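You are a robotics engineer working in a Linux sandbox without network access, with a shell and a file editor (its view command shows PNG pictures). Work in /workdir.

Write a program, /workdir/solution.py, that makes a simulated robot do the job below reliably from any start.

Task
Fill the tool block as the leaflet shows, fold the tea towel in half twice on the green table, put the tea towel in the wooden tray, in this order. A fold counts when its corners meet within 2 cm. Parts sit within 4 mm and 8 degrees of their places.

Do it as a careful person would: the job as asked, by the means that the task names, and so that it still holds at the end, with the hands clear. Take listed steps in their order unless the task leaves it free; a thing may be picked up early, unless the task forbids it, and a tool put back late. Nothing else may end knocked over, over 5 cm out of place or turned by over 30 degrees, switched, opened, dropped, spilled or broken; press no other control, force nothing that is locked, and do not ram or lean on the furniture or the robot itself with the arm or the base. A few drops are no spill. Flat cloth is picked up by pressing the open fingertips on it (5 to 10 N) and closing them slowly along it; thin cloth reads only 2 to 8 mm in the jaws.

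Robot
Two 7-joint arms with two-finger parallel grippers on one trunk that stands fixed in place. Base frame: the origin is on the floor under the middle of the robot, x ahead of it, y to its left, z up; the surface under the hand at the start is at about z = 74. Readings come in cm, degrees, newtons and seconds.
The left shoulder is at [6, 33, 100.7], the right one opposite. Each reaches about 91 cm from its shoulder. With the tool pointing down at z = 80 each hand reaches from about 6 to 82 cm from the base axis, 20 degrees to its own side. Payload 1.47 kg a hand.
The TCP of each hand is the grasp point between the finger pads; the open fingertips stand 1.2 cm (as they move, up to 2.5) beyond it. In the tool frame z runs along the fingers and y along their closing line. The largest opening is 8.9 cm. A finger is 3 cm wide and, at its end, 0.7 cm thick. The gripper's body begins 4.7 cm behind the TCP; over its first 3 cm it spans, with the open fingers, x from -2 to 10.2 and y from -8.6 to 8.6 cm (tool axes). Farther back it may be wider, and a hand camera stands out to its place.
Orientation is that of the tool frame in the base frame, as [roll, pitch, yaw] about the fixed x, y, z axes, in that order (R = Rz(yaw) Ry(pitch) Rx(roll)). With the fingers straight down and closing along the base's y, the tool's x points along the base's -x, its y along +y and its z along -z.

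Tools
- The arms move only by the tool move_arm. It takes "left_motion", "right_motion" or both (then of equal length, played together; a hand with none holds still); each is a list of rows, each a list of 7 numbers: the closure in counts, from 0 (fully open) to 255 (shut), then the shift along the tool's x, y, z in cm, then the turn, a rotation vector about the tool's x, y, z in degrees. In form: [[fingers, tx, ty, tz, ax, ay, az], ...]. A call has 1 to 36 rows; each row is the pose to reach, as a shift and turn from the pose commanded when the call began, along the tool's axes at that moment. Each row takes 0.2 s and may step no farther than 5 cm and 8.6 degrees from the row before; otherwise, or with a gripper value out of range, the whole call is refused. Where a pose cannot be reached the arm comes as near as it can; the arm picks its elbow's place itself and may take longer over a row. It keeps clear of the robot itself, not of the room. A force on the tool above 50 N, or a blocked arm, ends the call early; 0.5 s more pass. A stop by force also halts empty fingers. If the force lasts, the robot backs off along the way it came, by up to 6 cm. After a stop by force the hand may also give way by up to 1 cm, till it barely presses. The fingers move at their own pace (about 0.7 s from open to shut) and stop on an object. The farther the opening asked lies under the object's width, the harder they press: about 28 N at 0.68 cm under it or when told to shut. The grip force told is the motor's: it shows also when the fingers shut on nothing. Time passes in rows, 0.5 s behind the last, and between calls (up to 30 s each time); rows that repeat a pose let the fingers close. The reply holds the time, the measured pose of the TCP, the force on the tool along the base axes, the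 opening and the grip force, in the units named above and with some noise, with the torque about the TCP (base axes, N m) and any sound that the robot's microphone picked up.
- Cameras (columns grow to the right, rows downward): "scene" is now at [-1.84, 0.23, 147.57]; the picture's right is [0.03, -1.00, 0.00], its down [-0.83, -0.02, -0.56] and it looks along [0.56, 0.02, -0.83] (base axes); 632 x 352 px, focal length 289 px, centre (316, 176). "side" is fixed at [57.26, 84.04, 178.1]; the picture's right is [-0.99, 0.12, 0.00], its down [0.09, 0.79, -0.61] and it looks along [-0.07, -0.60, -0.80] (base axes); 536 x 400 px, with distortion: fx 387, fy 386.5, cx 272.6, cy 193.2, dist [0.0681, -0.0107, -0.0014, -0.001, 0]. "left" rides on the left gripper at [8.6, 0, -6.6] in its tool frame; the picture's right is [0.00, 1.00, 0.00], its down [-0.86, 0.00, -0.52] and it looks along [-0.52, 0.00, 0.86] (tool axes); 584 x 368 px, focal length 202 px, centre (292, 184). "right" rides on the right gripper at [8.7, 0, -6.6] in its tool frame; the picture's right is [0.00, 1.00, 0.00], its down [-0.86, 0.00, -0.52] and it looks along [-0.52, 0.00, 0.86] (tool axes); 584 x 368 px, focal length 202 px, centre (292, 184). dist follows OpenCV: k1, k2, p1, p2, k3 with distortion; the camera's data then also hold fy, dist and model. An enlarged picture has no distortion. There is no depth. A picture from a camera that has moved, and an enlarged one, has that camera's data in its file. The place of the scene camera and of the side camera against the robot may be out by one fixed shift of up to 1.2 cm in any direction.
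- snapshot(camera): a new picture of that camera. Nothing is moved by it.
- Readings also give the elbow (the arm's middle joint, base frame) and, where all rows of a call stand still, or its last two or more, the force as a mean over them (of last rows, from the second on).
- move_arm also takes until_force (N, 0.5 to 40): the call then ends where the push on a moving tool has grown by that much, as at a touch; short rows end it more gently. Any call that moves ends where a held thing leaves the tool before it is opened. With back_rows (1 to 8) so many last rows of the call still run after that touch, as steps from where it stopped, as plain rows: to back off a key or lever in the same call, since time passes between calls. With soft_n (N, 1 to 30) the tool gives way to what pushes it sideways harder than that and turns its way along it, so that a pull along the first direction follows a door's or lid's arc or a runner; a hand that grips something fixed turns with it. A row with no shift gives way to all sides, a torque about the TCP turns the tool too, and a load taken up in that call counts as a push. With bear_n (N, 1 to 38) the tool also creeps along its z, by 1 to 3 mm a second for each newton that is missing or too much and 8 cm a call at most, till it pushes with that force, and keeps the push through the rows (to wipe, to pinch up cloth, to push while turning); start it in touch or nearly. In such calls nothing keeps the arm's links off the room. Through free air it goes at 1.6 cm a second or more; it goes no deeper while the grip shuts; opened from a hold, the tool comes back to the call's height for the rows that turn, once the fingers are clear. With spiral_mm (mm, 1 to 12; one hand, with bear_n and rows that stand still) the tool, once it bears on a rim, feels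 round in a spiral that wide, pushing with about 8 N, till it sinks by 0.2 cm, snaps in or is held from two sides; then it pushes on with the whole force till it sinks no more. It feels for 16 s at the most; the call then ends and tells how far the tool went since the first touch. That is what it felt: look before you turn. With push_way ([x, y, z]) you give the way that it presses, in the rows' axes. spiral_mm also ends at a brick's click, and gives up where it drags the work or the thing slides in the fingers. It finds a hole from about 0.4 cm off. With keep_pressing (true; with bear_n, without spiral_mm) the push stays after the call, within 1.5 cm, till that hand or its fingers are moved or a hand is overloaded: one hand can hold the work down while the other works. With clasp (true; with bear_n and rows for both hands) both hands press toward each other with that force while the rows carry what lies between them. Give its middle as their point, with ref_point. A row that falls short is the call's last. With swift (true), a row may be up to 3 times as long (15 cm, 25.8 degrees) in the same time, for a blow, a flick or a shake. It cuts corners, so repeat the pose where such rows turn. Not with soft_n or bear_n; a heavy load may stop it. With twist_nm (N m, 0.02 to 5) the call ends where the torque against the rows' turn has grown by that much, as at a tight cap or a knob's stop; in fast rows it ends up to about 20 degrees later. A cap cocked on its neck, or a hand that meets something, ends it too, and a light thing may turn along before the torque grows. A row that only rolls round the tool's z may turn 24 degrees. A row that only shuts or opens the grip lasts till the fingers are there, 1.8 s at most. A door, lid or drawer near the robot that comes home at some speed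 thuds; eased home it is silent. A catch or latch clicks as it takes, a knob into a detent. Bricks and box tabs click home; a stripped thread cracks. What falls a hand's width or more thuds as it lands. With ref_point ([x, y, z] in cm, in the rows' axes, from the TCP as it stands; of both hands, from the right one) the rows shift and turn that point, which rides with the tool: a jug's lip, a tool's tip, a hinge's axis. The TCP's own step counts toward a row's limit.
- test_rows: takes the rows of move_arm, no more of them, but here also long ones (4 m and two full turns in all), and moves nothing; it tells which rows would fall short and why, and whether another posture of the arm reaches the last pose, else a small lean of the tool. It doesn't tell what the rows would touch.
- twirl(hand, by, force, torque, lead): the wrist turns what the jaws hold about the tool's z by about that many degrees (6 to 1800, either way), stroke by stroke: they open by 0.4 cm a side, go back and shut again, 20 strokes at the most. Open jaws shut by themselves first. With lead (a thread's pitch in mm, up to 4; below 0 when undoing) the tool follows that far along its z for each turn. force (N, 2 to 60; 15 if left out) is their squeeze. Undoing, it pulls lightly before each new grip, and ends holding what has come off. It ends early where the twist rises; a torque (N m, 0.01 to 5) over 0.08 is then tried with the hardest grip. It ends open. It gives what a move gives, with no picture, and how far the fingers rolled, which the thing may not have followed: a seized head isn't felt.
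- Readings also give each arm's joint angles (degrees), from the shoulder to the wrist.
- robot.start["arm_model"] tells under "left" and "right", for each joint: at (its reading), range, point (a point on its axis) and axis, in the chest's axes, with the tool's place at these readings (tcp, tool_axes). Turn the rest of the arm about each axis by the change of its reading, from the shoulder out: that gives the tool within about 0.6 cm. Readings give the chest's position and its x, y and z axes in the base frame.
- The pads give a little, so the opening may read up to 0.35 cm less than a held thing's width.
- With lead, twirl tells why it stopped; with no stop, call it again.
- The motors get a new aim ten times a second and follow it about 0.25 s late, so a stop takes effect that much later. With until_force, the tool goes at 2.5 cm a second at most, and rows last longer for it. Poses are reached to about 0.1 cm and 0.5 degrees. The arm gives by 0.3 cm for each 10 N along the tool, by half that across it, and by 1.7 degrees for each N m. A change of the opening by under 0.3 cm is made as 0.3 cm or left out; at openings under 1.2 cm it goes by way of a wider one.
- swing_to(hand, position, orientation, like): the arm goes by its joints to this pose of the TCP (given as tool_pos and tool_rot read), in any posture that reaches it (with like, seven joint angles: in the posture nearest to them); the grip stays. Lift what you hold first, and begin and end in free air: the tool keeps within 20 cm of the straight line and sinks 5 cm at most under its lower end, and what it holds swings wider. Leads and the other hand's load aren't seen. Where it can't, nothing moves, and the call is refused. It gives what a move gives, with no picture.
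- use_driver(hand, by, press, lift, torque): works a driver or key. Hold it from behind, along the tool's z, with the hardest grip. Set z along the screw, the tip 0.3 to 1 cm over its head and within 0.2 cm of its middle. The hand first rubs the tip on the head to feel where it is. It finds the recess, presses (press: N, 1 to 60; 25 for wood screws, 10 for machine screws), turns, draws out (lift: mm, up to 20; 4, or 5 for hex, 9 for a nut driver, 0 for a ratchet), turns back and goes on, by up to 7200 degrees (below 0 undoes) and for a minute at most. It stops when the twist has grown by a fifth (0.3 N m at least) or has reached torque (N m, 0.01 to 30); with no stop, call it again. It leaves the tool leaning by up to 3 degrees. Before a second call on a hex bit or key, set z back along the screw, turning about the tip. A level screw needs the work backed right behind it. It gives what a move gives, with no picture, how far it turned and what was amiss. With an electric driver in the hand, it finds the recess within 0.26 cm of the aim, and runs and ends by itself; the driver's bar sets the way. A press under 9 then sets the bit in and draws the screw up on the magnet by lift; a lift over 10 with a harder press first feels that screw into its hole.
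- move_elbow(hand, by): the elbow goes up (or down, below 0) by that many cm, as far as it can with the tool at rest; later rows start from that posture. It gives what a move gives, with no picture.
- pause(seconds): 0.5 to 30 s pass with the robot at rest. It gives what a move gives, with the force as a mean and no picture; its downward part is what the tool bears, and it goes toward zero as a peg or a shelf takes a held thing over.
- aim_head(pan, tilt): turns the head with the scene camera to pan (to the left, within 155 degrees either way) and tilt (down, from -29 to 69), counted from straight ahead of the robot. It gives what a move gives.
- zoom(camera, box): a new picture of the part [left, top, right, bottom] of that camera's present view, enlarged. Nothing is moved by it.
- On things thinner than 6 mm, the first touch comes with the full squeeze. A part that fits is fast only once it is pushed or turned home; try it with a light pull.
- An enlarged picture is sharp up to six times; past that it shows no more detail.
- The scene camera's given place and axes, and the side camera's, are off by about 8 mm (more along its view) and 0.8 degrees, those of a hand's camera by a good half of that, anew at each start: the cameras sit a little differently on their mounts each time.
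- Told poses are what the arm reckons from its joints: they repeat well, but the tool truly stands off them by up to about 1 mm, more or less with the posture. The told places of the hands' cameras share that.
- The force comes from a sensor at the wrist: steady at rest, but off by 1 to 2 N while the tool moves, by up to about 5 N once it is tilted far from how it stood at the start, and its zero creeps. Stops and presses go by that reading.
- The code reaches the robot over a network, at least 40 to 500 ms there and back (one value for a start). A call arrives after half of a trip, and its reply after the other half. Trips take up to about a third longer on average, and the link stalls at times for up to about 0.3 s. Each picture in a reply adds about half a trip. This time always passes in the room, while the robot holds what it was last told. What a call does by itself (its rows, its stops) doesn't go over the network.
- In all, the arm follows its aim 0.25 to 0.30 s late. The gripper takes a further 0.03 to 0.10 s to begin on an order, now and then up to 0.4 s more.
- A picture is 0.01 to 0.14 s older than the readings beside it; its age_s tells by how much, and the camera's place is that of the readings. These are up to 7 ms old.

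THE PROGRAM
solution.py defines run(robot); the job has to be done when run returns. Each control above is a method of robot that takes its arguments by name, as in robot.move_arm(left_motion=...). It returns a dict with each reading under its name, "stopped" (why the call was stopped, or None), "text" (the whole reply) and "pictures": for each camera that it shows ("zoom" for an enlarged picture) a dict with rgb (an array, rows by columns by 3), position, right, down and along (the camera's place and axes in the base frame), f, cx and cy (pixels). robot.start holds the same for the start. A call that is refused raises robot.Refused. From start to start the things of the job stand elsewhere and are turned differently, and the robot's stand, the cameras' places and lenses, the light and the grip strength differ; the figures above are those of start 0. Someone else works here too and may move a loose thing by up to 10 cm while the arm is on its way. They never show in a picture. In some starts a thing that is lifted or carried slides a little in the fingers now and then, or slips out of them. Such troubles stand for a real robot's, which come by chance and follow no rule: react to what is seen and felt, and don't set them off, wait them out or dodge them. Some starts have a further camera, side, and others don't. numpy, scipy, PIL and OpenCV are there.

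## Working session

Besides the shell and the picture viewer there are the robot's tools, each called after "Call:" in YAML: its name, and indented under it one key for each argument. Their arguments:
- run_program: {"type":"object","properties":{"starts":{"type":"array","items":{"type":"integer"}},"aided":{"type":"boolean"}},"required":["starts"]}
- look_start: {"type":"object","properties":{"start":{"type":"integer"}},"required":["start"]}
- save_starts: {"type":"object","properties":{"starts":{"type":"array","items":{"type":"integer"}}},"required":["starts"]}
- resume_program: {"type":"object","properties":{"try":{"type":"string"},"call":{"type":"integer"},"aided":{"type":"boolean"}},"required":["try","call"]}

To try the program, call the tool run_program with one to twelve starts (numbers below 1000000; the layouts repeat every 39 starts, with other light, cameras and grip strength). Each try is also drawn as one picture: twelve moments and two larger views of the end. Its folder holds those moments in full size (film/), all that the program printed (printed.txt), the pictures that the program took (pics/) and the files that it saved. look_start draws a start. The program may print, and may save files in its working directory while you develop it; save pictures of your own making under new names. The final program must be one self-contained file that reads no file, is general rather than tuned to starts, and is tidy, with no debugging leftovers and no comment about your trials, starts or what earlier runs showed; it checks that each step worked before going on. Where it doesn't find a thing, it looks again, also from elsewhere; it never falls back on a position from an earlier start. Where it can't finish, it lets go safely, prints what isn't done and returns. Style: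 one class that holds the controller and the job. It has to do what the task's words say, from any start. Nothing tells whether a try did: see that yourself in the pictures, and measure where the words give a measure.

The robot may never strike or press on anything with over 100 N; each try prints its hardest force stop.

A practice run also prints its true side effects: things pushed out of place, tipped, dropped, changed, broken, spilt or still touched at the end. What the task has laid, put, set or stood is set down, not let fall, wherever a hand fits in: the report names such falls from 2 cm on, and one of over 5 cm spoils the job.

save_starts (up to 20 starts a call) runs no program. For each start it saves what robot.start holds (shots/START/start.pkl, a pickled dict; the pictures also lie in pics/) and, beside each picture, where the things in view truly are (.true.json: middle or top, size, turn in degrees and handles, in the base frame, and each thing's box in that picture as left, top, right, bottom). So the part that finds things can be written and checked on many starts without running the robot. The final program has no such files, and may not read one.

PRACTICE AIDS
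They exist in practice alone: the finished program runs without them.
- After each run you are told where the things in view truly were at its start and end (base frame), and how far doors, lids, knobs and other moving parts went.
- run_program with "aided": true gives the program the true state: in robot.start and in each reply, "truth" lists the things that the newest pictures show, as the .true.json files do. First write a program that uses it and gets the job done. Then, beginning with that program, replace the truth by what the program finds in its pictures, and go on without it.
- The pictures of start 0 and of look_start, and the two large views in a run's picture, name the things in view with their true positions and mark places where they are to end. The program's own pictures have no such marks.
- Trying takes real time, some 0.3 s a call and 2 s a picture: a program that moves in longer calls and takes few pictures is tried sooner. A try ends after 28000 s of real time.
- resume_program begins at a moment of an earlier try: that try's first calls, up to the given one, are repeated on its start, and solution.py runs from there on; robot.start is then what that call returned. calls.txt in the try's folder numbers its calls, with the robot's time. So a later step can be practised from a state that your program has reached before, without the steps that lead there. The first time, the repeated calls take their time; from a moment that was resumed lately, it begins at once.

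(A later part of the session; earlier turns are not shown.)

Call:
run_program:
  starts: [31279,31280,31284,31285,31287,31290,31291,31294,31296,31297,31299,31300]

```text
start 31279: the program ran to its end; ended at 596 s after 318 calls; force stops 0; side effects: none; picture: runs/115_start31279/film.png
truly, at the start (base frame, cm): tool block middle [61.5, 37.5, 76.0], turned -90.0 degrees; little spade middle [40.7, 29.3, 74.7], turned 171.0 degrees; little rake middle [31.8, 28.1, 74.7], turned 173.0 degrees; little tamper middle [45.3, 33.1, 74.7], turned -180.0 degrees; little brush middle [36.1, 31.4, 74.7], turned -180.0 degrees; little dibber middle [50.0, 26.7, 74.7], turned 167.0 degrees; gravel vial middle [78.3, -8.0, 77.0], turned -59.0 degrees; sand vial middle [63.2, -1.7, 77.0], turned -170.0 degrees; charcoal vial middle [73.3, -16.0, 77.0], turned 92.0 degrees; chalk vial middle [69.7, 6.4, 77.0], turned 8.0 degrees; bark vial middle [69.9, -1.0, 77.0], turned 100.0 degrees; tea towel middle [43.7, -1.8, 74.1], its own corners [[27.3, -21.0, 74.1], [55.3, -23.4, 74.1], [59.4, 16.6, 74.1], [31.3, 19.1, 74.1]], 100% lying open; green table top [66.5, 0.0, 74.0], turned 90.0 degrees; wooden tray top [46.1, -38.8, 74.5], turned 99.0 degrees; wooden tray middle [46.1, -38.8, 75.4], turned -81.0 degrees; tool block leaflet middle [78.3, 31.2, 87.3], turned -90.0 degrees
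truly, at the end (base frame, cm): tool block middle [61.5, 37.5, 76.0], turned -89.0 degrees; little spade middle [64.0, 46.9, 82.4], turned 90.0 degrees; little rake middle [64.0, 42.2, 81.9], turned 90.0 degrees; little tamper middle [64.1, 37.5, 81.9], turned 90.0 degrees; little brush middle [64.2, 32.8, 82.2], turned 90.0 degrees; little dibber middle [64.2, 28.1, 82.3], turned 90.0 degrees; gravel vial middle [59.7, 46.8, 79.4], turned -29.0 degrees; sand vial middle [59.8, 42.1, 79.4], turned -139.0 degrees; charcoal vial middle [59.8, 37.4, 79.4], turned 128.0 degrees; chalk vial middle [59.8, 32.8, 79.4], turned -61.0 degrees; bark vial middle [59.9, 28.1, 79.4], turned 129.0 degrees; tea towel middle [45.3, -39.2, 74.9], its own corners [[54.8, -45.6, 74.6], [54.6, -45.3, 74.8], [55.3, -46.3, 74.9], [54.3, -46.1, 75.6]], 27% lying open; green table top [66.5, 0.0, 74.0], turned 90.0 degrees; wooden tray top [45.8, -38.8, 74.5], turned 97.0 degrees; wooden tray middle [45.8, -38.8, 75.4], turned -83.0 degrees; folded yellow t-shirt middle [51.5, 76.8, 77.1], turned -89.0 degrees
The job is done.

start 31280: the program ran to its end; ended at 737 s after 361 calls; force stops 0; side effects: none; picture: runs/115_start31280/film.png
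truly, at the start (base frame, cm): tool block middle [65.3, 22.3, 76.0], turned 103.0 degrees; little spade middle [45.7, 26.6, 74.7], turned -180.0 degrees; little rake middle [35.3, 26.4, 74.7], turned -177.0 degrees; little tamper middle [50.3, 22.1, 74.7], turned -178.0 degrees; little brush middle [41.5, 24.7, 74.7], turned 180.0 degrees; little dibber middle [54.3, 25.5, 74.7], turned 178.0 degrees; gravel vial middle [78.7, -5.7, 77.0], turned 32.0 degrees; sand vial middle [69.5, 1.7, 77.0], turned -156.0 degrees; charcoal vial middle [82.8, -12.8, 77.0], turned 34.0 degrees; chalk vial middle [68.8, -6.5, 77.0], turned -101.0 degrees; bark vial middle [73.6, -11.4, 77.0], turned -171.0 degrees; tea towel middle [50.3, -14.3, 74.1], its own corners [[35.9, -35.0, 74.1], [64.0, -34.7, 74.1], [64.1, 5.6, 74.1], [36.0, 5.3, 74.1]], 100% lying open; green table top [71.5, -10.0, 74.0], turned 90.0 degrees; wooden tray top [59.2, -47.8, 74.5], turned 91.0 degrees
truly, at the end (base frame, cm): tool block middle [65.3, 22.3, 76.0], turned 103.0 degrees; little spade middle [64.9, 12.6, 82.4], turned 102.0 degrees; little rake middle [63.9, 17.2, 81.9], turned 103.0 degrees; little tamper middle [62.8, 21.8, 81.9], turned 102.0 degrees; little brush middle [61.8, 26.4, 82.2], turned 103.0 degrees; little dibber middle [60.8, 30.9, 82.3], turned 103.0 degrees; gravel vial middle [69.2, 13.5, 79.4], turned 52.0 degrees; sand vial middle [68.2, 18.2, 79.4], turned -117.0 degrees; charcoal vial middle [67.2, 22.7, 79.4], turned 98.0 degrees; chalk vial middle [66.0, 27.3, 79.4], turned 123.0 degrees; bark vial middle [65.1, 31.9, 79.4], turned -125.0 degrees; tea towel middle [57.6, -48.0, 74.9], its own corners [[65.8, -56.2, 74.6], [65.6, -56.0, 74.8], [66.3, -56.6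, 74.9], [65.2, -55.7, 76.1]], 28% lying open; green table top [71.5, -10.0, 74.0], turned 90.0 degrees; wooden tray top [58.6, -47.4, 74.5], turned 91.0 degrees; wooden tray middle [58.6, -47.4, 75.4], turned -89.0 degrees; folded yellow t-shirt middle [56.5, 66.8, 77.1], turned -89.0 degrees
Trying again: it found no way there; nothing moved.
The job is done.

start 31284: the program ran to its end; ended at 619 s after 329 calls; force stops 0; side effects: none; picture: runs/115_start31284/film.png
truly, at the start (base frame, cm): tool block middle [54.6, 30.8, 76.0], turned -99.0 degrees; little spade middle [36.8, 22.6, 74.7], turned 180.0 degrees; little rake middle [29.1, 24.3, 74.7], turned 180.0 degrees; little tamper middle [40.3, 23.1, 74.7], turned -180.0 degrees; little brush middle [33.3, 28.0, 74.7], turned 180.0 degrees; little dibber middle [44.1, 23.4, 74.7], turned -179.0 degrees; gravel vial middle [69.9, -19.7, 77.0], turned 58.0 degrees; sand vial middle [58.2, -14.2, 77.0], turned 2.0 degrees; charcoal vial middle [57.5, 8.8, 77.0], turned 79.0 degrees; chalk vial middle [56.6, 0.5, 77.0], turned -19.0 degrees; bark vial middle [67.3, -1.2, 77.0], turned 5.0 degrees; tea towel middle [36.8, -14.5, 74.1], its own corners [[21.8, -34.8, 74.1], [50.0, -35.3, 74.1], [51.1, 5.0, 74.1], [23.0, 5.4, 74.1]], 100% lying open; green table top [61.5, -10.0, 74.0], turned 90.0 degrees; wooden tray top [53.8, -49.8, 74.5], turned 112.0 degrees; wooden tray middle [53.8, -49.8, 75.4], turned -68.0 degrees
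truly, at the end (base frame, cm): tool block middle [54.6, 30.8, 76.0], turned -99.0 degrees; little spade middle [58.6, 39.7, 82.4], turned 82.0 degrees; little rake middle [57.9, 35.1, 81.9], turned 81.0 degrees; little tamper middle [57.2, 30.4, 81.9], turned 81.0 degrees; little brush middle [56.5, 25.8, 82.2], turned 81.0 degrees; little dibber middle [55.8, 21.1, 82.3], turned 82.0 degrees; gravel vial middle [54.2, 40.3, 79.4], turned 89.0 degrees; sand vial middle [53.6, 35.7, 79.4], turned 37.0 degrees; charcoal vial middle [52.9, 31.1, 79.4], turned 161.0 degrees; chalk vial middle [52.2, 26.5, 79.4], turned 5.0 degrees; bark vial middle [51.5, 21.8, 79.4], turned 26.0 degrees; tea towel middle [53.3, -51.3, 75.0], its own corners [[63.5, -55.7, 74.6], [63.3, -55.7, 74.7], [64.5, -56.3, 74.9], [63.6, -55.7, 75.9]], 29% lying open; green table top [61.5, -10.0, 74.0], turned 90.0 degrees; wooden tray top [54.0, -50.2, 74.5], turned 110.0 degrees; wooden tray middle [54.0, -50.2, 75.4], turned -70.0 degrees; folded yellow t-shirt middle [46.5, 66.8, 77.1], turned -89.0 degrees
Trying again: the charcoal vial slipped out of the fingers.
The job is done.

start 31285: the program ran to its end; ended at 587 s after 304 calls; force stops 0; side effects: none; picture: runs/115_start31285/film.png
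truly, at the start (base frame, cm): tool block middle [56.3, 49.5, 76.0], turned -86.0 degrees; little spade middle [35.4, 37.5, 74.7], turned 174.0 degrees; little rake middle [25.7, 35.6, 74.7], turned -172.0 degrees; little tamper middle [40.4, 38.9, 74.7], turned -174.0 degrees; little brush middle [30.6, 37.1, 74.7], turned -180.0 degrees; little dibber middle [45.2, 42.4, 74.7], turned -174.0 degrees; gravel vial middle [41.7, 25.2, 77.0], turned 176.0 degrees; sand vial middle [64.5, 14.2, 77.0], turned 98.0 degrees; charcoal vial middle [63.8, 2.6, 77.0], turned 99.0 degrees; chalk vial middle [63.7, 24.9, 77.0], turned -23.0 degrees; bark vial middle [32.3, 24.8, 77.0], turned 144.0 degrees; tea towel middle [40.9, 0.1, 74.1], its own corners [[26.1, -20.4, 74.1], [54.2, -20.5, 74.1], [55.0, 19.7, 74.1], [26.9, 19.9, 74.1]], 100% lying open; green table top [61.5, 5.0, 74.0], turned 90.0 degrees; wooden tray top [44.5, -36.8, 74.5], turned 63.0 degrees; wooden tray middle [44.5, -36.8, 75.4], turned -117.0 degrees
truly, at the end (base frame, cm): tool block middle [56.3, 49.5, 76.0], turned -86.0 degrees; little spade middle [58.2, 59.1, 82.4], turned 94.0 degrees; little rake middle [58.5, 54.4, 81.9], turned 94.0 degrees; little tamper middle [58.8, 49.7, 81.9], turned 93.0 degrees; little brush middle [59.1, 45.0, 82.2], turned 93.0 degrees; little dibber middle [59.5, 40.3, 82.3], turned 93.0 degrees; gravel vial middle [53.9, 58.8, 79.4], turned -168.0 degrees; sand vial middle [54.2, 54.0, 79.4], turned 119.0 degrees; charcoal vial middle [54.6, 49.3, 79.4], turned 131.0 degrees; chalk vial middle [54.9, 44.7, 79.4], turned -11.0 degrees; bark vial middle [55.2, 40.0, 79.4], turned 165.0 degrees; tea towel middle [43.9, -36.5, 74.9], its own corners [[48.1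, -47.2, 74.6], [47.9, -47.0, 74.8], [48.3, -47.9, 75.0], [47.7, -47.2, 75.5]], 28% lying open; green table top [61.5, 5.0, 74.0], turned 90.0 degrees; wooden tray top [44.6, -36.8, 74.5], turned 64.0 degrees; wooden tray middle [44.6, -36.8, 75.4], turned -116.0 degrees; folded yellow t-shirt middle [46.5, 81.8, 77.1], turned -89.0 degrees
The job is done.

start 31287: the program ran to its end; ended at 620 s after 306 calls; force stops 0; side effects: none; picture: runs/115_start31287/film.png
truly, at the start (base frame, cm): tool block middle [60.3, 35.1, 76.0], turned -74.0 degrees; little spade middle [40.0, 28.2, 74.7], turned 178.0 degrees; little rake middle [30.0, 33.2, 74.7], turned -178.0 degrees; little tamper middle [44.2, 36.5, 74.7], turned 176.0 degrees; little brush middle [35.8, 32.9, 74.7], turned -177.0 degrees; little dibber middle [49.4, 34.8, 74.7], turned 177.0 degrees; gravel vial middle [63.7, 14.2, 77.0], turned 160.0 degrees; sand vial middle [63.3, -3.7, 77.0], turned -52.0 degrees; charcoal vial middle [64.0, 6.7, 77.0], turned -57.0 degrees; chalk vial middle [79.2, -14.1, 77.0], turned -163.0 degrees; bark vial middle [70.2, 1.3, 77.0], turned -109.0 degrees; tea towel middle [43.6, -5.4, 74.1], its own corners [[28.5, -25.7, 74.1], [56.7, -26.2, 74.1], [58.0, 14.0, 74.1], [29.8, 14.6, 74.1]], 100% lying open; green table top [66.5, 0.0, 74.0], turned 90.0 degrees; wooden tray top [53.5, -39.6, 74.5], turned 111.0 degrees
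truly, at the end (base frame, cm): tool block middle [60.5, 35.2, 76.0], turned -77.0 degrees; little spade middle [61.0, 45.0, 82.4], turned 104.0 degrees; little rake middle [62.1, 40.4, 81.9], turned 103.0 degrees; little tamper middle [63.1, 35.7, 81.9], turned 104.0 degrees; little brush middle [64.2, 31.1, 82.2], turned 105.0 degrees; little dibber middle [65.2, 26.5, 82.3], turned 105.0 degrees; gravel vial middle [56.7, 43.9, 79.4], turned -169.0 degrees; sand vial middle [57.8, 39.4, 79.4], turned -4.0 degrees; charcoal vial middle [58.8, 34.7, 79.4], turned -20.0 degrees; chalk vial middle [59.7, 30.1, 79.4], turned -114.0 degrees; bark vial middle [60.9, 25.6, 79.4], turned -70.0 degrees; tea towel middle [52.6, -40.4, 74.9], its own corners [[63.3, -45.0, 74.6], [63.0, -44.9, 74.8], [63.7, -44.9, 74.9], [62.9, -44.8, 75.6]], 27% lying open; green table top [66.5, 0.0, 74.0], turned 90.0 degrees; wooden tray top [53.5, -39.7, 74.5], turned 111.0 degrees; wooden tray middle [53.5, -39.7, 75.4], turned -69.0 degrees; folded yellow t-shirt middle [51.5, 76.8, 77.1], turned -89.0 degrees
The job is done.

start 31290: the program ran to its end; ended at 631 s after 311 calls; force stops 0; side effects: none; picture: runs/115_start31290/film.png
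truly, at the start (base frame, cm): tool block middle [62.7, 22.2, 76.0], turned -89.0 degrees; little spade middle [40.9, 25.5, 74.7], turned 174.0 degrees; little rake middle [31.5, 22.1, 74.7], turned -180.0 degrees; little tamper middle [46.1, 25.3, 74.7], turned -177.0 degrees; little brush middle [35.5, 23.7, 74.7], turned 177.0 degrees; little dibber middle [51.4, 29.0, 74.7], turned -170.0 degrees; gravel vial middle [69.0, 3.6, 77.0], turned 125.0 degrees; sand vial middle [65.3, -8.2, 77.0], turned 133.0 degrees; charcoal vial middle [63.8, -19.4, 77.0], turned -94.0 degrees; chalk vial middle [61.8, 5.9, 77.0], turned -161.0 degrees; bark vial middle [54.2, 9.4, 77.0], turned 126.0 degrees; tea towel middle [44.7, -13.4, 74.1], its own corners [[29.9, -33.8, 74.1], [58.0, -34.1, 74.1], [58.9, 6.2, 74.1], [30.7, 6.4, 74.1]], 100% lying open; green table top [66.5, -10.0, 74.0], turned 90.0 degrees; wooden tray top [51.4, -53.9, 74.5], turned 103.0 degrees; wooden tray middle [51.4, -53.9, 75.4], turned -77.0 degrees
truly, at the end (base frame, cm): tool block middle [62.8, 22.2, 76.0], turned -89.0 degrees; little spade middle [65.1, 31.7, 82.4], turned 91.0 degrees; little rake middle [65.2, 27.0, 81.9], turned 91.0 degrees; little tamper middle [65.4, 22.3, 81.9], turned 91.0 degrees; little brush middle [65.5, 17.6, 82.2], turned 91.0 degrees; little dibber middle [65.5, 13.0, 82.3], turned 91.0 degrees; gravel vial middle [60.8, 31.7, 79.4], turned 152.0 degrees; sand vial middle [60.9, 26.9, 79.4], turned 169.0 degrees; charcoal vial middle [61.0, 22.2, 79.4], turned -50.0 degrees; chalk vial middle [61.1, 17.5, 79.4], turned -114.0 degrees; bark vial middle [61.2, 12.8, 79.4], turned 154.0 degrees; tea towel middle [51.2, -55.0, 74.9], its own corners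 [[61.0, -61.1, 74.6], [60.8, -60.8, 74.8], [61.5, -61.5, 74.9], [60.9, -60.9, 75.6]], 28% lying open; green table top [66.5, -10.0, 74.0], turned 90.0 degrees; wooden tray top [52.2, -54.7, 74.5], turned 102.0 degrees; wooden tray middle [52.2, -54.7, 75.4], turned -78.0 degrees; folded yellow t-shirt middle [51.5, 66.8, 77.1], turned -89.0 degrees
The job is done.

start 31291: the program ran to its end; ended at 652 s after 324 calls; force stops 0; side effects: none; picture: runs/115_start31291/film.png
truly, at the start (base frame, cm): tool block middle [61.2, 33.7, 76.0], turned -95.0 degrees; little spade middle [40.6, 33.1, 74.7], turned -174.0 degrees; little rake middle [30.3, 33.5, 74.7], turned 179.0 degrees; little tamper middle [46.7, 32.9, 74.7], turned -178.0 degrees; little brush middle [35.2, 30.0, 74.7], turned -179.0 degrees; little dibber middle [51.4, 36.3, 74.7], turned -172.0 degrees; gravel vial middle [60.6, -15.9, 77.0], turned -104.0 degrees; sand vial middle [66.6, 4.1, 77.0], turned -116.0 degrees; charcoal vial middle [79.4, -12.7, 77.0], turned -67.0 degrees; chalk vial middle [70.7, -4.4, 77.0], turned 144.0 degrees; bark vial middle [66.5, 11.0, 77.0], turned -49.0 degrees; tea towel middle [45.9, 0.5, 74.1], its own corners [[31.2, -20.0, 74.1], [59.2, -19.9, 74.1], [60.1, 20.0, 74.1], [32.0, 20.2, 74.1]], 100% lying open; green table top [66.5, 0.0, 74.0], turned 90.0 degrees; wooden tray top [46.0, -41.9, 74.5], turned 78.0 degrees; tool block leaflet middle [87.5, 32.4, 87.3], turned -96.0 degrees
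truly, at the end (base frame, cm): tool block middle [61.3, 33.7, 76.0], turned -95.0 degrees; little spade middle [64.7, 42.8, 82.4], turned 85.0 degrees; little rake middle [64.3, 38.1, 81.9], turned 85.0 degrees; little tamper middle [63.9, 33.4, 81.9], turned 85.0 degrees; little brush middle [63.4, 28.7, 82.2], turned 85.0 degrees; little dibber middle [63.0, 24.1, 82.3], turned 85.0 degrees; gravel vial middle [60.3, 43.2, 79.4], turned -68.0 degrees; sand vial middle [60.0, 38.6, 79.4], turned -95.0 degrees; charcoal vial middle [59.5, 33.8, 79.4], turned -40.0 degrees; chalk vial middle [59.2, 29.2, 79.4], turned 170.0 degrees; bark vial middle [58.7, 24.4, 79.4], turned -34.0 degrees; tea towel middle [45.9, -42.1, 75.0], its own corners [[52.8, -51.2, 74.6], [52.6, -50.9, 74.8], [53.5, -51.6, 75.0], [53.0, -50.5, 76.2]], 28% lying open; green table top [66.5, 0.0, 74.0], turned 90.0 degrees; wooden tray top [46.4, -42.6, 74.5], turned 77.0 degrees; wooden tray middle [46.4, -42.6, 75.4], turned -103.0 degrees; folded yellow t-shirt middle [51.5, 76.8, 77.1], turned -89.0 degrees
The job is done.

start 31294: the program ran to its end; ended at 650 s after 334 calls; force stops 0; side effects: none; picture: runs/115_start31294/film.png
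truly, at the start (base frame, cm): tool block middle [71.8, 28.9, 76.0], turned -93.0 degrees; little spade middle [51.6, 30.0, 74.7], turned 177.0 degrees; little rake middle [40.9, 31.6, 74.7], turned 176.0 degrees; little tamper middle [55.3, 28.1, 74.7], turned -180.0 degrees; little brush middle [46.5, 27.3, 74.7], turned 178.0 degrees; little dibber middle [60.4, 30.9, 74.7], turned 172.0 degrees; gravel vial middle [82.4, -16.5, 77.0], turned 173.0 degrees; sand vial middle [78.7, -8.9, 77.0], turned 135.0 degrees; charcoal vial middle [74.8, 13.0, 77.0], turned 168.0 degrees; chalk vial middle [62.1, 15.7, 77.0], turned 155.0 degrees; bark vial middle [76.1, -16.2, 77.0], turned 6.0 degrees; tea towel middle [54.7, -8.4, 74.1], its own corners [[39.9, -28.8, 74.1], [68.0, -29.1, 74.1], [68.9, 11.2, 74.1], [40.7, 11.5, 74.1]], 100% lying open; green table top [76.5, -5.0, 74.0], turned 90.0 degrees; wooden tray top [60.9, -46.4, 74.5], turned 75.0 degrees; folded yellow t-shirt middle [61.5, 71.8, 77.1], turned -89.0 degrees; wooden tray middle [60.9, -46.4, 75.4], turned -105.0 degrees
truly, at the end (base frame, cm): tool block middle [71.8, 28.9, 76.0], turned -93.0 degrees; little spade middle [74.9, 38.1, 82.4], turned 86.0 degrees; little rake middle [74.6, 33.4, 81.9], turned 86.0 degrees; little tamper middle [74.4, 28.7, 81.9], turned 86.0 degrees; little brush middle [74.2, 24.0, 82.2], turned 86.0 degrees; little dibber middle [73.9, 19.4, 82.3], turned 87.0 degrees; gravel vial middle [70.7, 38.4, 79.4], turned -142.0 degrees; sand vial middle [70.4, 33.7, 79.4], turned 162.0 degrees; charcoal vial middle [70.0, 28.9, 79.4], turned 117.0 degrees; chalk vial middle [69.8, 24.2, 79.4], turned 169.0 degrees; bark vial middle [69.6, 19.6, 79.4], turned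 38.0 degrees; tea towel middle [59.4, -45.8, 75.0], its own corners [[64.7, -56.0, 74.6], [64.6, -56.0, 74.7], [65.3, -56.6, 75.0], [64.6, -55.3, 76.0]], 28% lying open; green table top [76.5, -5.0, 74.0], turned 90.0 degrees; wooden tray top [60.5, -45.7, 74.5], turned 75.0 degrees; wooden tray middle [60.5, -45.7, 75.4], turned -105.0 degrees
The job is done.

start 31296: the program ran to its end; ended at 653 s after 321 calls; force stops 0; side effects: none; picture: runs/115_start31296/film.png
truly, at the start (base frame, cm): tool block middle [57.6, 38.9, 76.0], turned -99.0 degrees; little spade middle [35.2, 33.2, 74.7], turned -176.0 degrees; little rake middle [25.5, 33.4, 74.7], turned -174.0 degrees; little tamper middle [40.1, 42.6, 74.7], turned 179.0 degrees; little brush middle [30.2, 32.5, 74.7], turned 178.0 degrees; little dibber middle [44.7, 34.2, 74.7], turned 178.0 degrees; gravel vial middle [57.4, 13.6, 77.0], turned 126.0 degrees; sand vial middle [74.5, -0.3, 77.0], turned 2.0 degrees; charcoal vial middle [63.3, 0.2, 77.0], turned 176.0 degrees; chalk vial middle [57.2, 22.3, 77.0], turned -65.0 degrees; bark vial middle [57.3, -1.9, 77.0], turned 106.0 degrees; tea towel middle [37.5, 0.0, 74.1], its own corners [[21.9, -19.8, 74.1], [49.4, -20.7, 76.0], [52.5, 18.9, 74.1], [24.4, 20.3, 74.1]], 100% lying open; green table top [61.5, 5.0, 74.0], turned 90.0 degrees; wooden tray top [52.7, -34.6, 74.5], turned 62.0 degrees; wooden tray middle [52.7, -34.6, 75.4], turned -118.0 degrees; tool block leaflet middle [77.0, 28.2, 87.3], turned -89.0 degrees
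truly, at the end (base frame, cm): tool block middle [57.7, 38.9, 76.0], turned -99.0 degrees; little spade middle [61.7, 47.8, 82.4], turned 80.0 degrees; little rake middle [61.0, 43.2, 81.9], turned 81.0 degrees; little tamper middle [60.2, 38.6, 81.9], turned 81.0 degrees; little brush middle [59.4, 33.8, 82.2], turned 81.0 degrees; little dibber middle [58.7, 29.3, 82.3], turned 81.0 degrees; gravel vial middle [57.5, 48.5, 79.4], turned 137.0 degrees; sand vial middle [56.7, 43.9, 79.4], turned -19.0 degrees; charcoal vial middle [56.0, 39.2, 79.4], turned -163.0 degrees; chalk vial middle [55.2, 34.6, 79.4], turned -44.0 degrees; bark vial middle [54.4, 29.9, 79.4], turned 131.0 degrees; tea towel middle [51.6, -33.4, 75.0], its own corners [[56.2, -44.0, 74.6], [55.8, -43.8, 74.8], [56.7, -44.5, 75.0], [56.0, -44.0, 75.6]], 28% lying open; green table top [61.5, 5.0, 74.0], turned 90.0 degrees; wooden tray top [52.6, -34.0, 74.5], turned 63.0 degrees; wooden tray middle [52.6, -34.0, 75.4], turned -117.0 degrees; folded yellow t-shirt middle [46.5, 81.8, 77.1], turned -89.0 degrees
The job is done.

start 31297: the program ran to its end; ended at 664 s after 331 calls; force stops 0; side effects: none; picture: runs/115_start31297/film.png
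truly, at the start (base frame, cm): tool block middle [56.0, 37.7, 76.0], turned 77.0 degrees; little spade middle [35.4, 29.0, 74.7], turned 179.0 degrees; little rake middle [26.2, 29.4, 74.7], turned 173.0 degrees; little tamper middle [39.8, 33.1, 74.7], turned 177.0 degrees; little brush middle [31.4, 27.9, 74.7], turned 177.0 degrees; little dibber middle [44.8, 30.7, 74.7], turned 171.0 degrees; gravel vial middle [59.6, 6.2, 77.0], turned -90.0 degrees; sand vial middle [55.7, -17.0, 77.0], turned 14.0 degrees; charcoal vial middle [57.1, -10.1, 77.0], turned 66.0 degrees; chalk vial middle [69.0, -0.8, 77.0], turned -44.0 degrees; bark vial middle [59.9, -0.4, 77.0], turned -65.0 degrees; tea towel middle [37.8, -9.8, 74.1], its own corners [[23.0, -30.3, 74.1], [51.2, -30.4, 74.1], [51.9, 9.8, 74.1], [23.8, 10.0, 74.1]], 100% lying open; green table top [61.5, -5.0, 74.0], turned 90.0 degrees; wooden tray top [45.0, -46.7, 74.5], turned 107.0 degrees; tool block leaflet middle [77.7, 24.8, 87.3], turned -89.0 degrees; wooden tray middle [45.0, -46.7, 75.4], turned -73.0 degrees
truly, at the end (base frame, cm): tool block middle [56.1, 37.7, 76.0], turned 77.0 degrees; little spade middle [51.5, 29.1, 82.4], turned 76.0 degrees; little rake middle [52.5, 33.6, 81.9], turned 77.0 degrees; little tamper middle [53.6, 38.3, 81.9], turned 77.0 degrees; little brush middle [54.6, 42.9, 82.2], turned 77.0 degrees; little dibber middle [55.7, 47.4, 82.3], turned 77.0 degrees; gravel vial middle [55.8, 28.1, 79.4], turned -76.0 degrees; sand vial middle [56.7, 32.6, 79.4], turned -134.0 degrees; charcoal vial middle [57.9, 37.2, 79.4], turned 92.0 degrees; chalk vial middle [59.0, 41.8, 79.4], turned -94.0 degrees; bark vial middle [60.0, 46.4, 79.4], turned -46.0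 degrees; tea towel middle [44.0, -47.3, 75.0], its own corners [[54.4, -52.3, 74.6], [54.2, -52.2, 74.8], [55.0, -52.6, 74.9], [54.2, -52.3, 75.7]], 27% lying open; green table top [61.5, -5.0, 74.0], turned 90.0 degrees; wooden tray top [44.5, -46.5, 74.5], turned 106.0 degrees; wooden tray middle [44.5, -46.5, 75.4], turned -74.0 degrees; folded yellow t-shirt middle [46.5, 71.8, 77.1], turned -89.0 degrees
The job is done.

start 31299: the program ran to its end; ended at 714 s after 307 calls; force stops 0; side effects: none; picture: runs/115_start31299/film.png
truly, at the start (base frame, cm): tool block middle [58.6, 27.5, 76.0], turned -85.0 degrees; little spade middle [40.1, 30.1, 74.7], turned -177.0 degrees; little rake middle [30.9, 32.2, 74.7], turned -178.0 degrees; little tamper middle [45.3, 31.7, 74.7], turned 179.0 degrees; little brush middle [36.1, 26.4, 74.7], turned -180.0 degrees; little dibber middle [49.4, 26.8, 74.7], turned -177.0 degrees; gravel vial middle [72.2, 6.2, 77.0], turned -147.0 degrees; sand vial middle [66.0, 3.1, 77.0], turned -88.0 degrees; charcoal vial middle [72.3, -1.3, 77.0], turned 81.0 degrees; chalk vial middle [62.8, -9.8, 77.0], turned 0.0 degrees; bark vial middle [65.4, -2.4, 77.0], turned -53.0 degrees; tea towel middle [44.7, -8.4, 74.1], its own corners [[29.9, -28.8, 74.1], [58.0, -29.1, 74.1], [58.9, 11.2, 74.1], [30.7, 11.4, 74.1]], 100% lying open; green table top [66.5, -5.0, 74.0], turned 90.0 degrees; wooden tray top [56.5, -43.7, 74.5], turned 86.0 degrees
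truly, at the end (base frame, cm): tool block middle [58.7, 27.5, 76.0], turned -85.0 degrees; little spade middle [60.3, 37.1, 82.4], turned 95.0 degrees; little rake middle [60.8, 32.5, 81.9], turned 95.0 degrees; little tamper middle [61.2, 27.8, 81.9], turned 94.0 degrees; little brush middle [61.6, 23.1, 82.2], turned 94.0 degrees; little dibber middle [62.0, 18.4, 82.3], turned 95.0 degrees; gravel vial middle [56.1, 36.8, 79.4], turned -120.0 degrees; sand vial middle [56.5, 32.0, 79.4], turned -17.0 degrees; charcoal vial middle [56.9, 27.4, 79.4], turned 113.0 degrees; chalk vial middle [57.4, 22.7, 79.4], turned 42.0 degrees; bark vial middle [57.8, 18.0, 79.4], turned -18.0 degrees; tea towel middle [55.6, -43.4, 74.9], its own corners [[63.9, -51.7, 74.6], [63.8, -51.3, 74.8], [64.3, -51.7, 74.9], [63.7, -50.9, 75.9]], 28% lying open; green table top [66.5, -5.0, 74.0], turned 90.0 degrees; wooden tray top [56.8, -43.7, 74.5], turned 86.0 degrees; wooden tray middle [56.8, -43.7, 75.4], turned -94.0 degrees; folded yellow t-shirt middle [51.5, 71.8, 77.1], turned -89.0 degrees
The job is done.

start 31300: the program ran to its end; ended at 650 s after 320 calls; force stops 0; side effects: none; picture: runs/115_start31300/film.png
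truly, at the start (base frame, cm): tool block middle [66.4, 20.2, 76.0], turned -100.0 degrees; little spade middle [45.7, 21.6, 74.7], turned -180.0 degrees; little rake middle [36.0, 22.9, 74.7], turned -177.0 degrees; little tamper middle [50.9, 27.2, 74.7], turned -176.0 degrees; little brush middle [41.4, 23.7, 74.7], turned 176.0 degrees; little dibber middle [56.3, 24.1, 74.7], turned -173.0 degrees; gravel vial middle [75.3, -15.3, 77.0], turned -109.0 degrees; sand vial middle [67.0, -3.5, 77.0], turned -45.0 degrees; charcoal vial middle [66.7, -16.1, 77.0], turned 175.0 degrees; chalk vial middle [52.1, 10.2, 77.0], turned 56.0 degrees; bark vial middle [45.1, 10.1, 77.0], turned 138.0 degrees; tea towel middle [48.1, -15.1, 74.1], its own corners [[33.0, -35.4, 74.1], [61.1, -35.9, 74.1], [62.5, 4.3, 74.1], [34.4, 4.9, 74.1]], 100% lying open; green table top [71.5, -10.0, 74.0], turned 90.0 degrees; wooden tray top [62.6, -52.3, 74.5], turned 71.0 degrees
truly, at the end (base frame, cm): tool block middle [66.7, 20.4, 76.0], turned -101.0 degrees; little spade middle [71.0, 29.1, 82.4], turned 80.0 degrees; little rake middle [70.1, 24.6, 81.9], turned 79.0 degrees; little tamper middle [69.2, 19.9, 81.9], turned 79.0 degrees; little brush middle [68.4, 15.3, 82.2], turned 79.0 degrees; little dibber middle [67.5, 10.7, 82.3], turned 69.0 degrees; gravel vial middle [66.7, 29.9, 79.4], turned -60.0 degrees; sand vial middle [65.7, 25.3, 79.4], turned -16.0 degrees; charcoal vial middle [65.0, 20.7, 79.4], turned -157.0 degrees; chalk vial middle [64.1, 16.0, 79.4], turned 70.0 degrees; bark vial middle [63.3, 11.4, 79.4], turned 158.0 degrees; tea towel middle [61.4, -51.8, 74.9], its own corners [[67.1, -61.9, 74.6], [67.1, -61.7, 74.8], [67.5, -62.1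, 74.9], [66.9, -61.5, 75.8]], 28% lying open; green table top [71.5, -10.0, 74.0], turned 90.0 degrees; wooden tray top [62.4, -52.0, 74.5], turned 72.0 degrees; wooden tray middle [62.4, -52.0, 75.4], turned -108.0 degrees; folded yellow t-shirt middle [56.5, 66.8, 77.1], turned -89.0 degrees
The job is done.
```

```bash
cd /workdir && cmp solution.py /tmp/solution_115.py && echo same && grep -n "aside" src/*.py | head -40 && cat dev/ends.py | head -80 && ls
```

```text
same
src/d_arm.py:169:        return [(outward + aside, lean) for aside, lean in sorted(pairs, key=lambda p: abs(p[0]) + 1.5 * p[1])]
src/d_arm.py:173:    return [(heading(axis) + aside, lean) for aside, lean in pairs]
src/e_job.py:289:        for back, height, aside in ((3, 21, 0), (3, 17, 55), (3, 17, -55), (14, 20, 0), (-9, 20, 0), (4, 19, 160)):
src/e_job.py:291:            self.leads.append((hand, x, y, height, outward + aside * self.arms[hand].side))
src/e_job.py:454:        for aside in (0, 180) if load.colour in FLAT_HEADS else (0, -10, 10, -20, 20, 180):
src/e_job.py:455:            home = pose_for(load, self.seat(load.colour), hand_axes(row + aside, load.lean))
src/e_job.py:459:                yield way + [(way[-1][0] - 4 * X + 3 * Z, hand_axes(row + aside, min(load.lean, 10)))]
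src/e_job.py:471:    def ways_aside(self, hand, load, origin):
src/e_job.py:480:                choices = [(spot, Z, [hand_axes(outward + aside, load.lean) for aside in (0, -30, 30, -70, 70)])]
src/e_job.py:514:    def plan(self, colour, aside=False):
src/e_job.py:515:        """A way to take the part and seat it, or else to set it aside; after failures, another one."""
src/e_job.py:519:        for hand in hands if aside else ["left"]:
src/e_job.py:523:            ways = partial(self.ways_aside, hand, origin=foot) if aside else self.ways_to_hole
src/e_job.py:529:                        plan.poses, plan.aside = plan.poses + route + plan.way, aside
src/e_job.py:540:        for aside, colours in ((False, due), (True, due + near)):
src/e_job.py:542:                plan = self.plan(colour, aside)
src/e_job.py:599:                                 gripped=self.width(hand), hangs=False, aside=plan.aside, tries=0)
src/e_job.py:627:        aside = heading(way[1][1] @ Y) - 90 - self.where("block")[2]
src/e_job.py:639:            home = pose_for(load, self.seat(colour), hand_axes(self.where("block")[2] + aside, load.lean))
src/e_job.py:678:    def set_aside(self, hand, way):
src/e_job.py:703:        way = None if load.aside or load.hangs or load.tries > 1 else feasible(self.ways_to_hole(load))
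src/e_job.py:707:        way = feasible(self.ways_aside(hand, load, foot))
src/e_job.py:711:        self.set_aside(hand, way)
src/e_job.py:756:        for back, aside, height in ((4, 0, 27), (4, 0, 32), (8, -10, 35), (-2, 10, 35)):
src/e_job.py:757:            x, y = self.where("towel")[:2] + (-back, aside)
src/e_job.py:856:    def draw_aside(self, corners, folds):
src/e_job.py:981:                    self.draw_aside(corners, folds)
src/e_job.py:1011:                    self.load[hand].aside = True
import sys,glob,re
for r in sys.argv[1:]:
  for d in sorted(glob.glob(f'runs/{r}_*')):
    L=open(d+'/log.txt').read().split('\n')
    mx=[re.search(r'MAX (\S+)',l)[1] for l in L if 'MAX' in l]
    held=[l.split('held')[1].strip() for l in L if ' held' in l]
    T=[l.split(' T ')[1] for l in L if 'drawn' in l]
    f1=[l.split('miss')[1] for l in L if 'folds 1' in l and 'miss' in l]
    print(d[5:],int(d.split('start')[1])%39,'MAX',mx[:1],mx[-1:],'held',held[-1:],'T',T,'f1',f1[:1],[l[:90] for l in L if l.startswith('!!') or 'stopped' in l or 'Traceback' in l])
dev
pics
runs
shots
solution.py
src
start0
view
```

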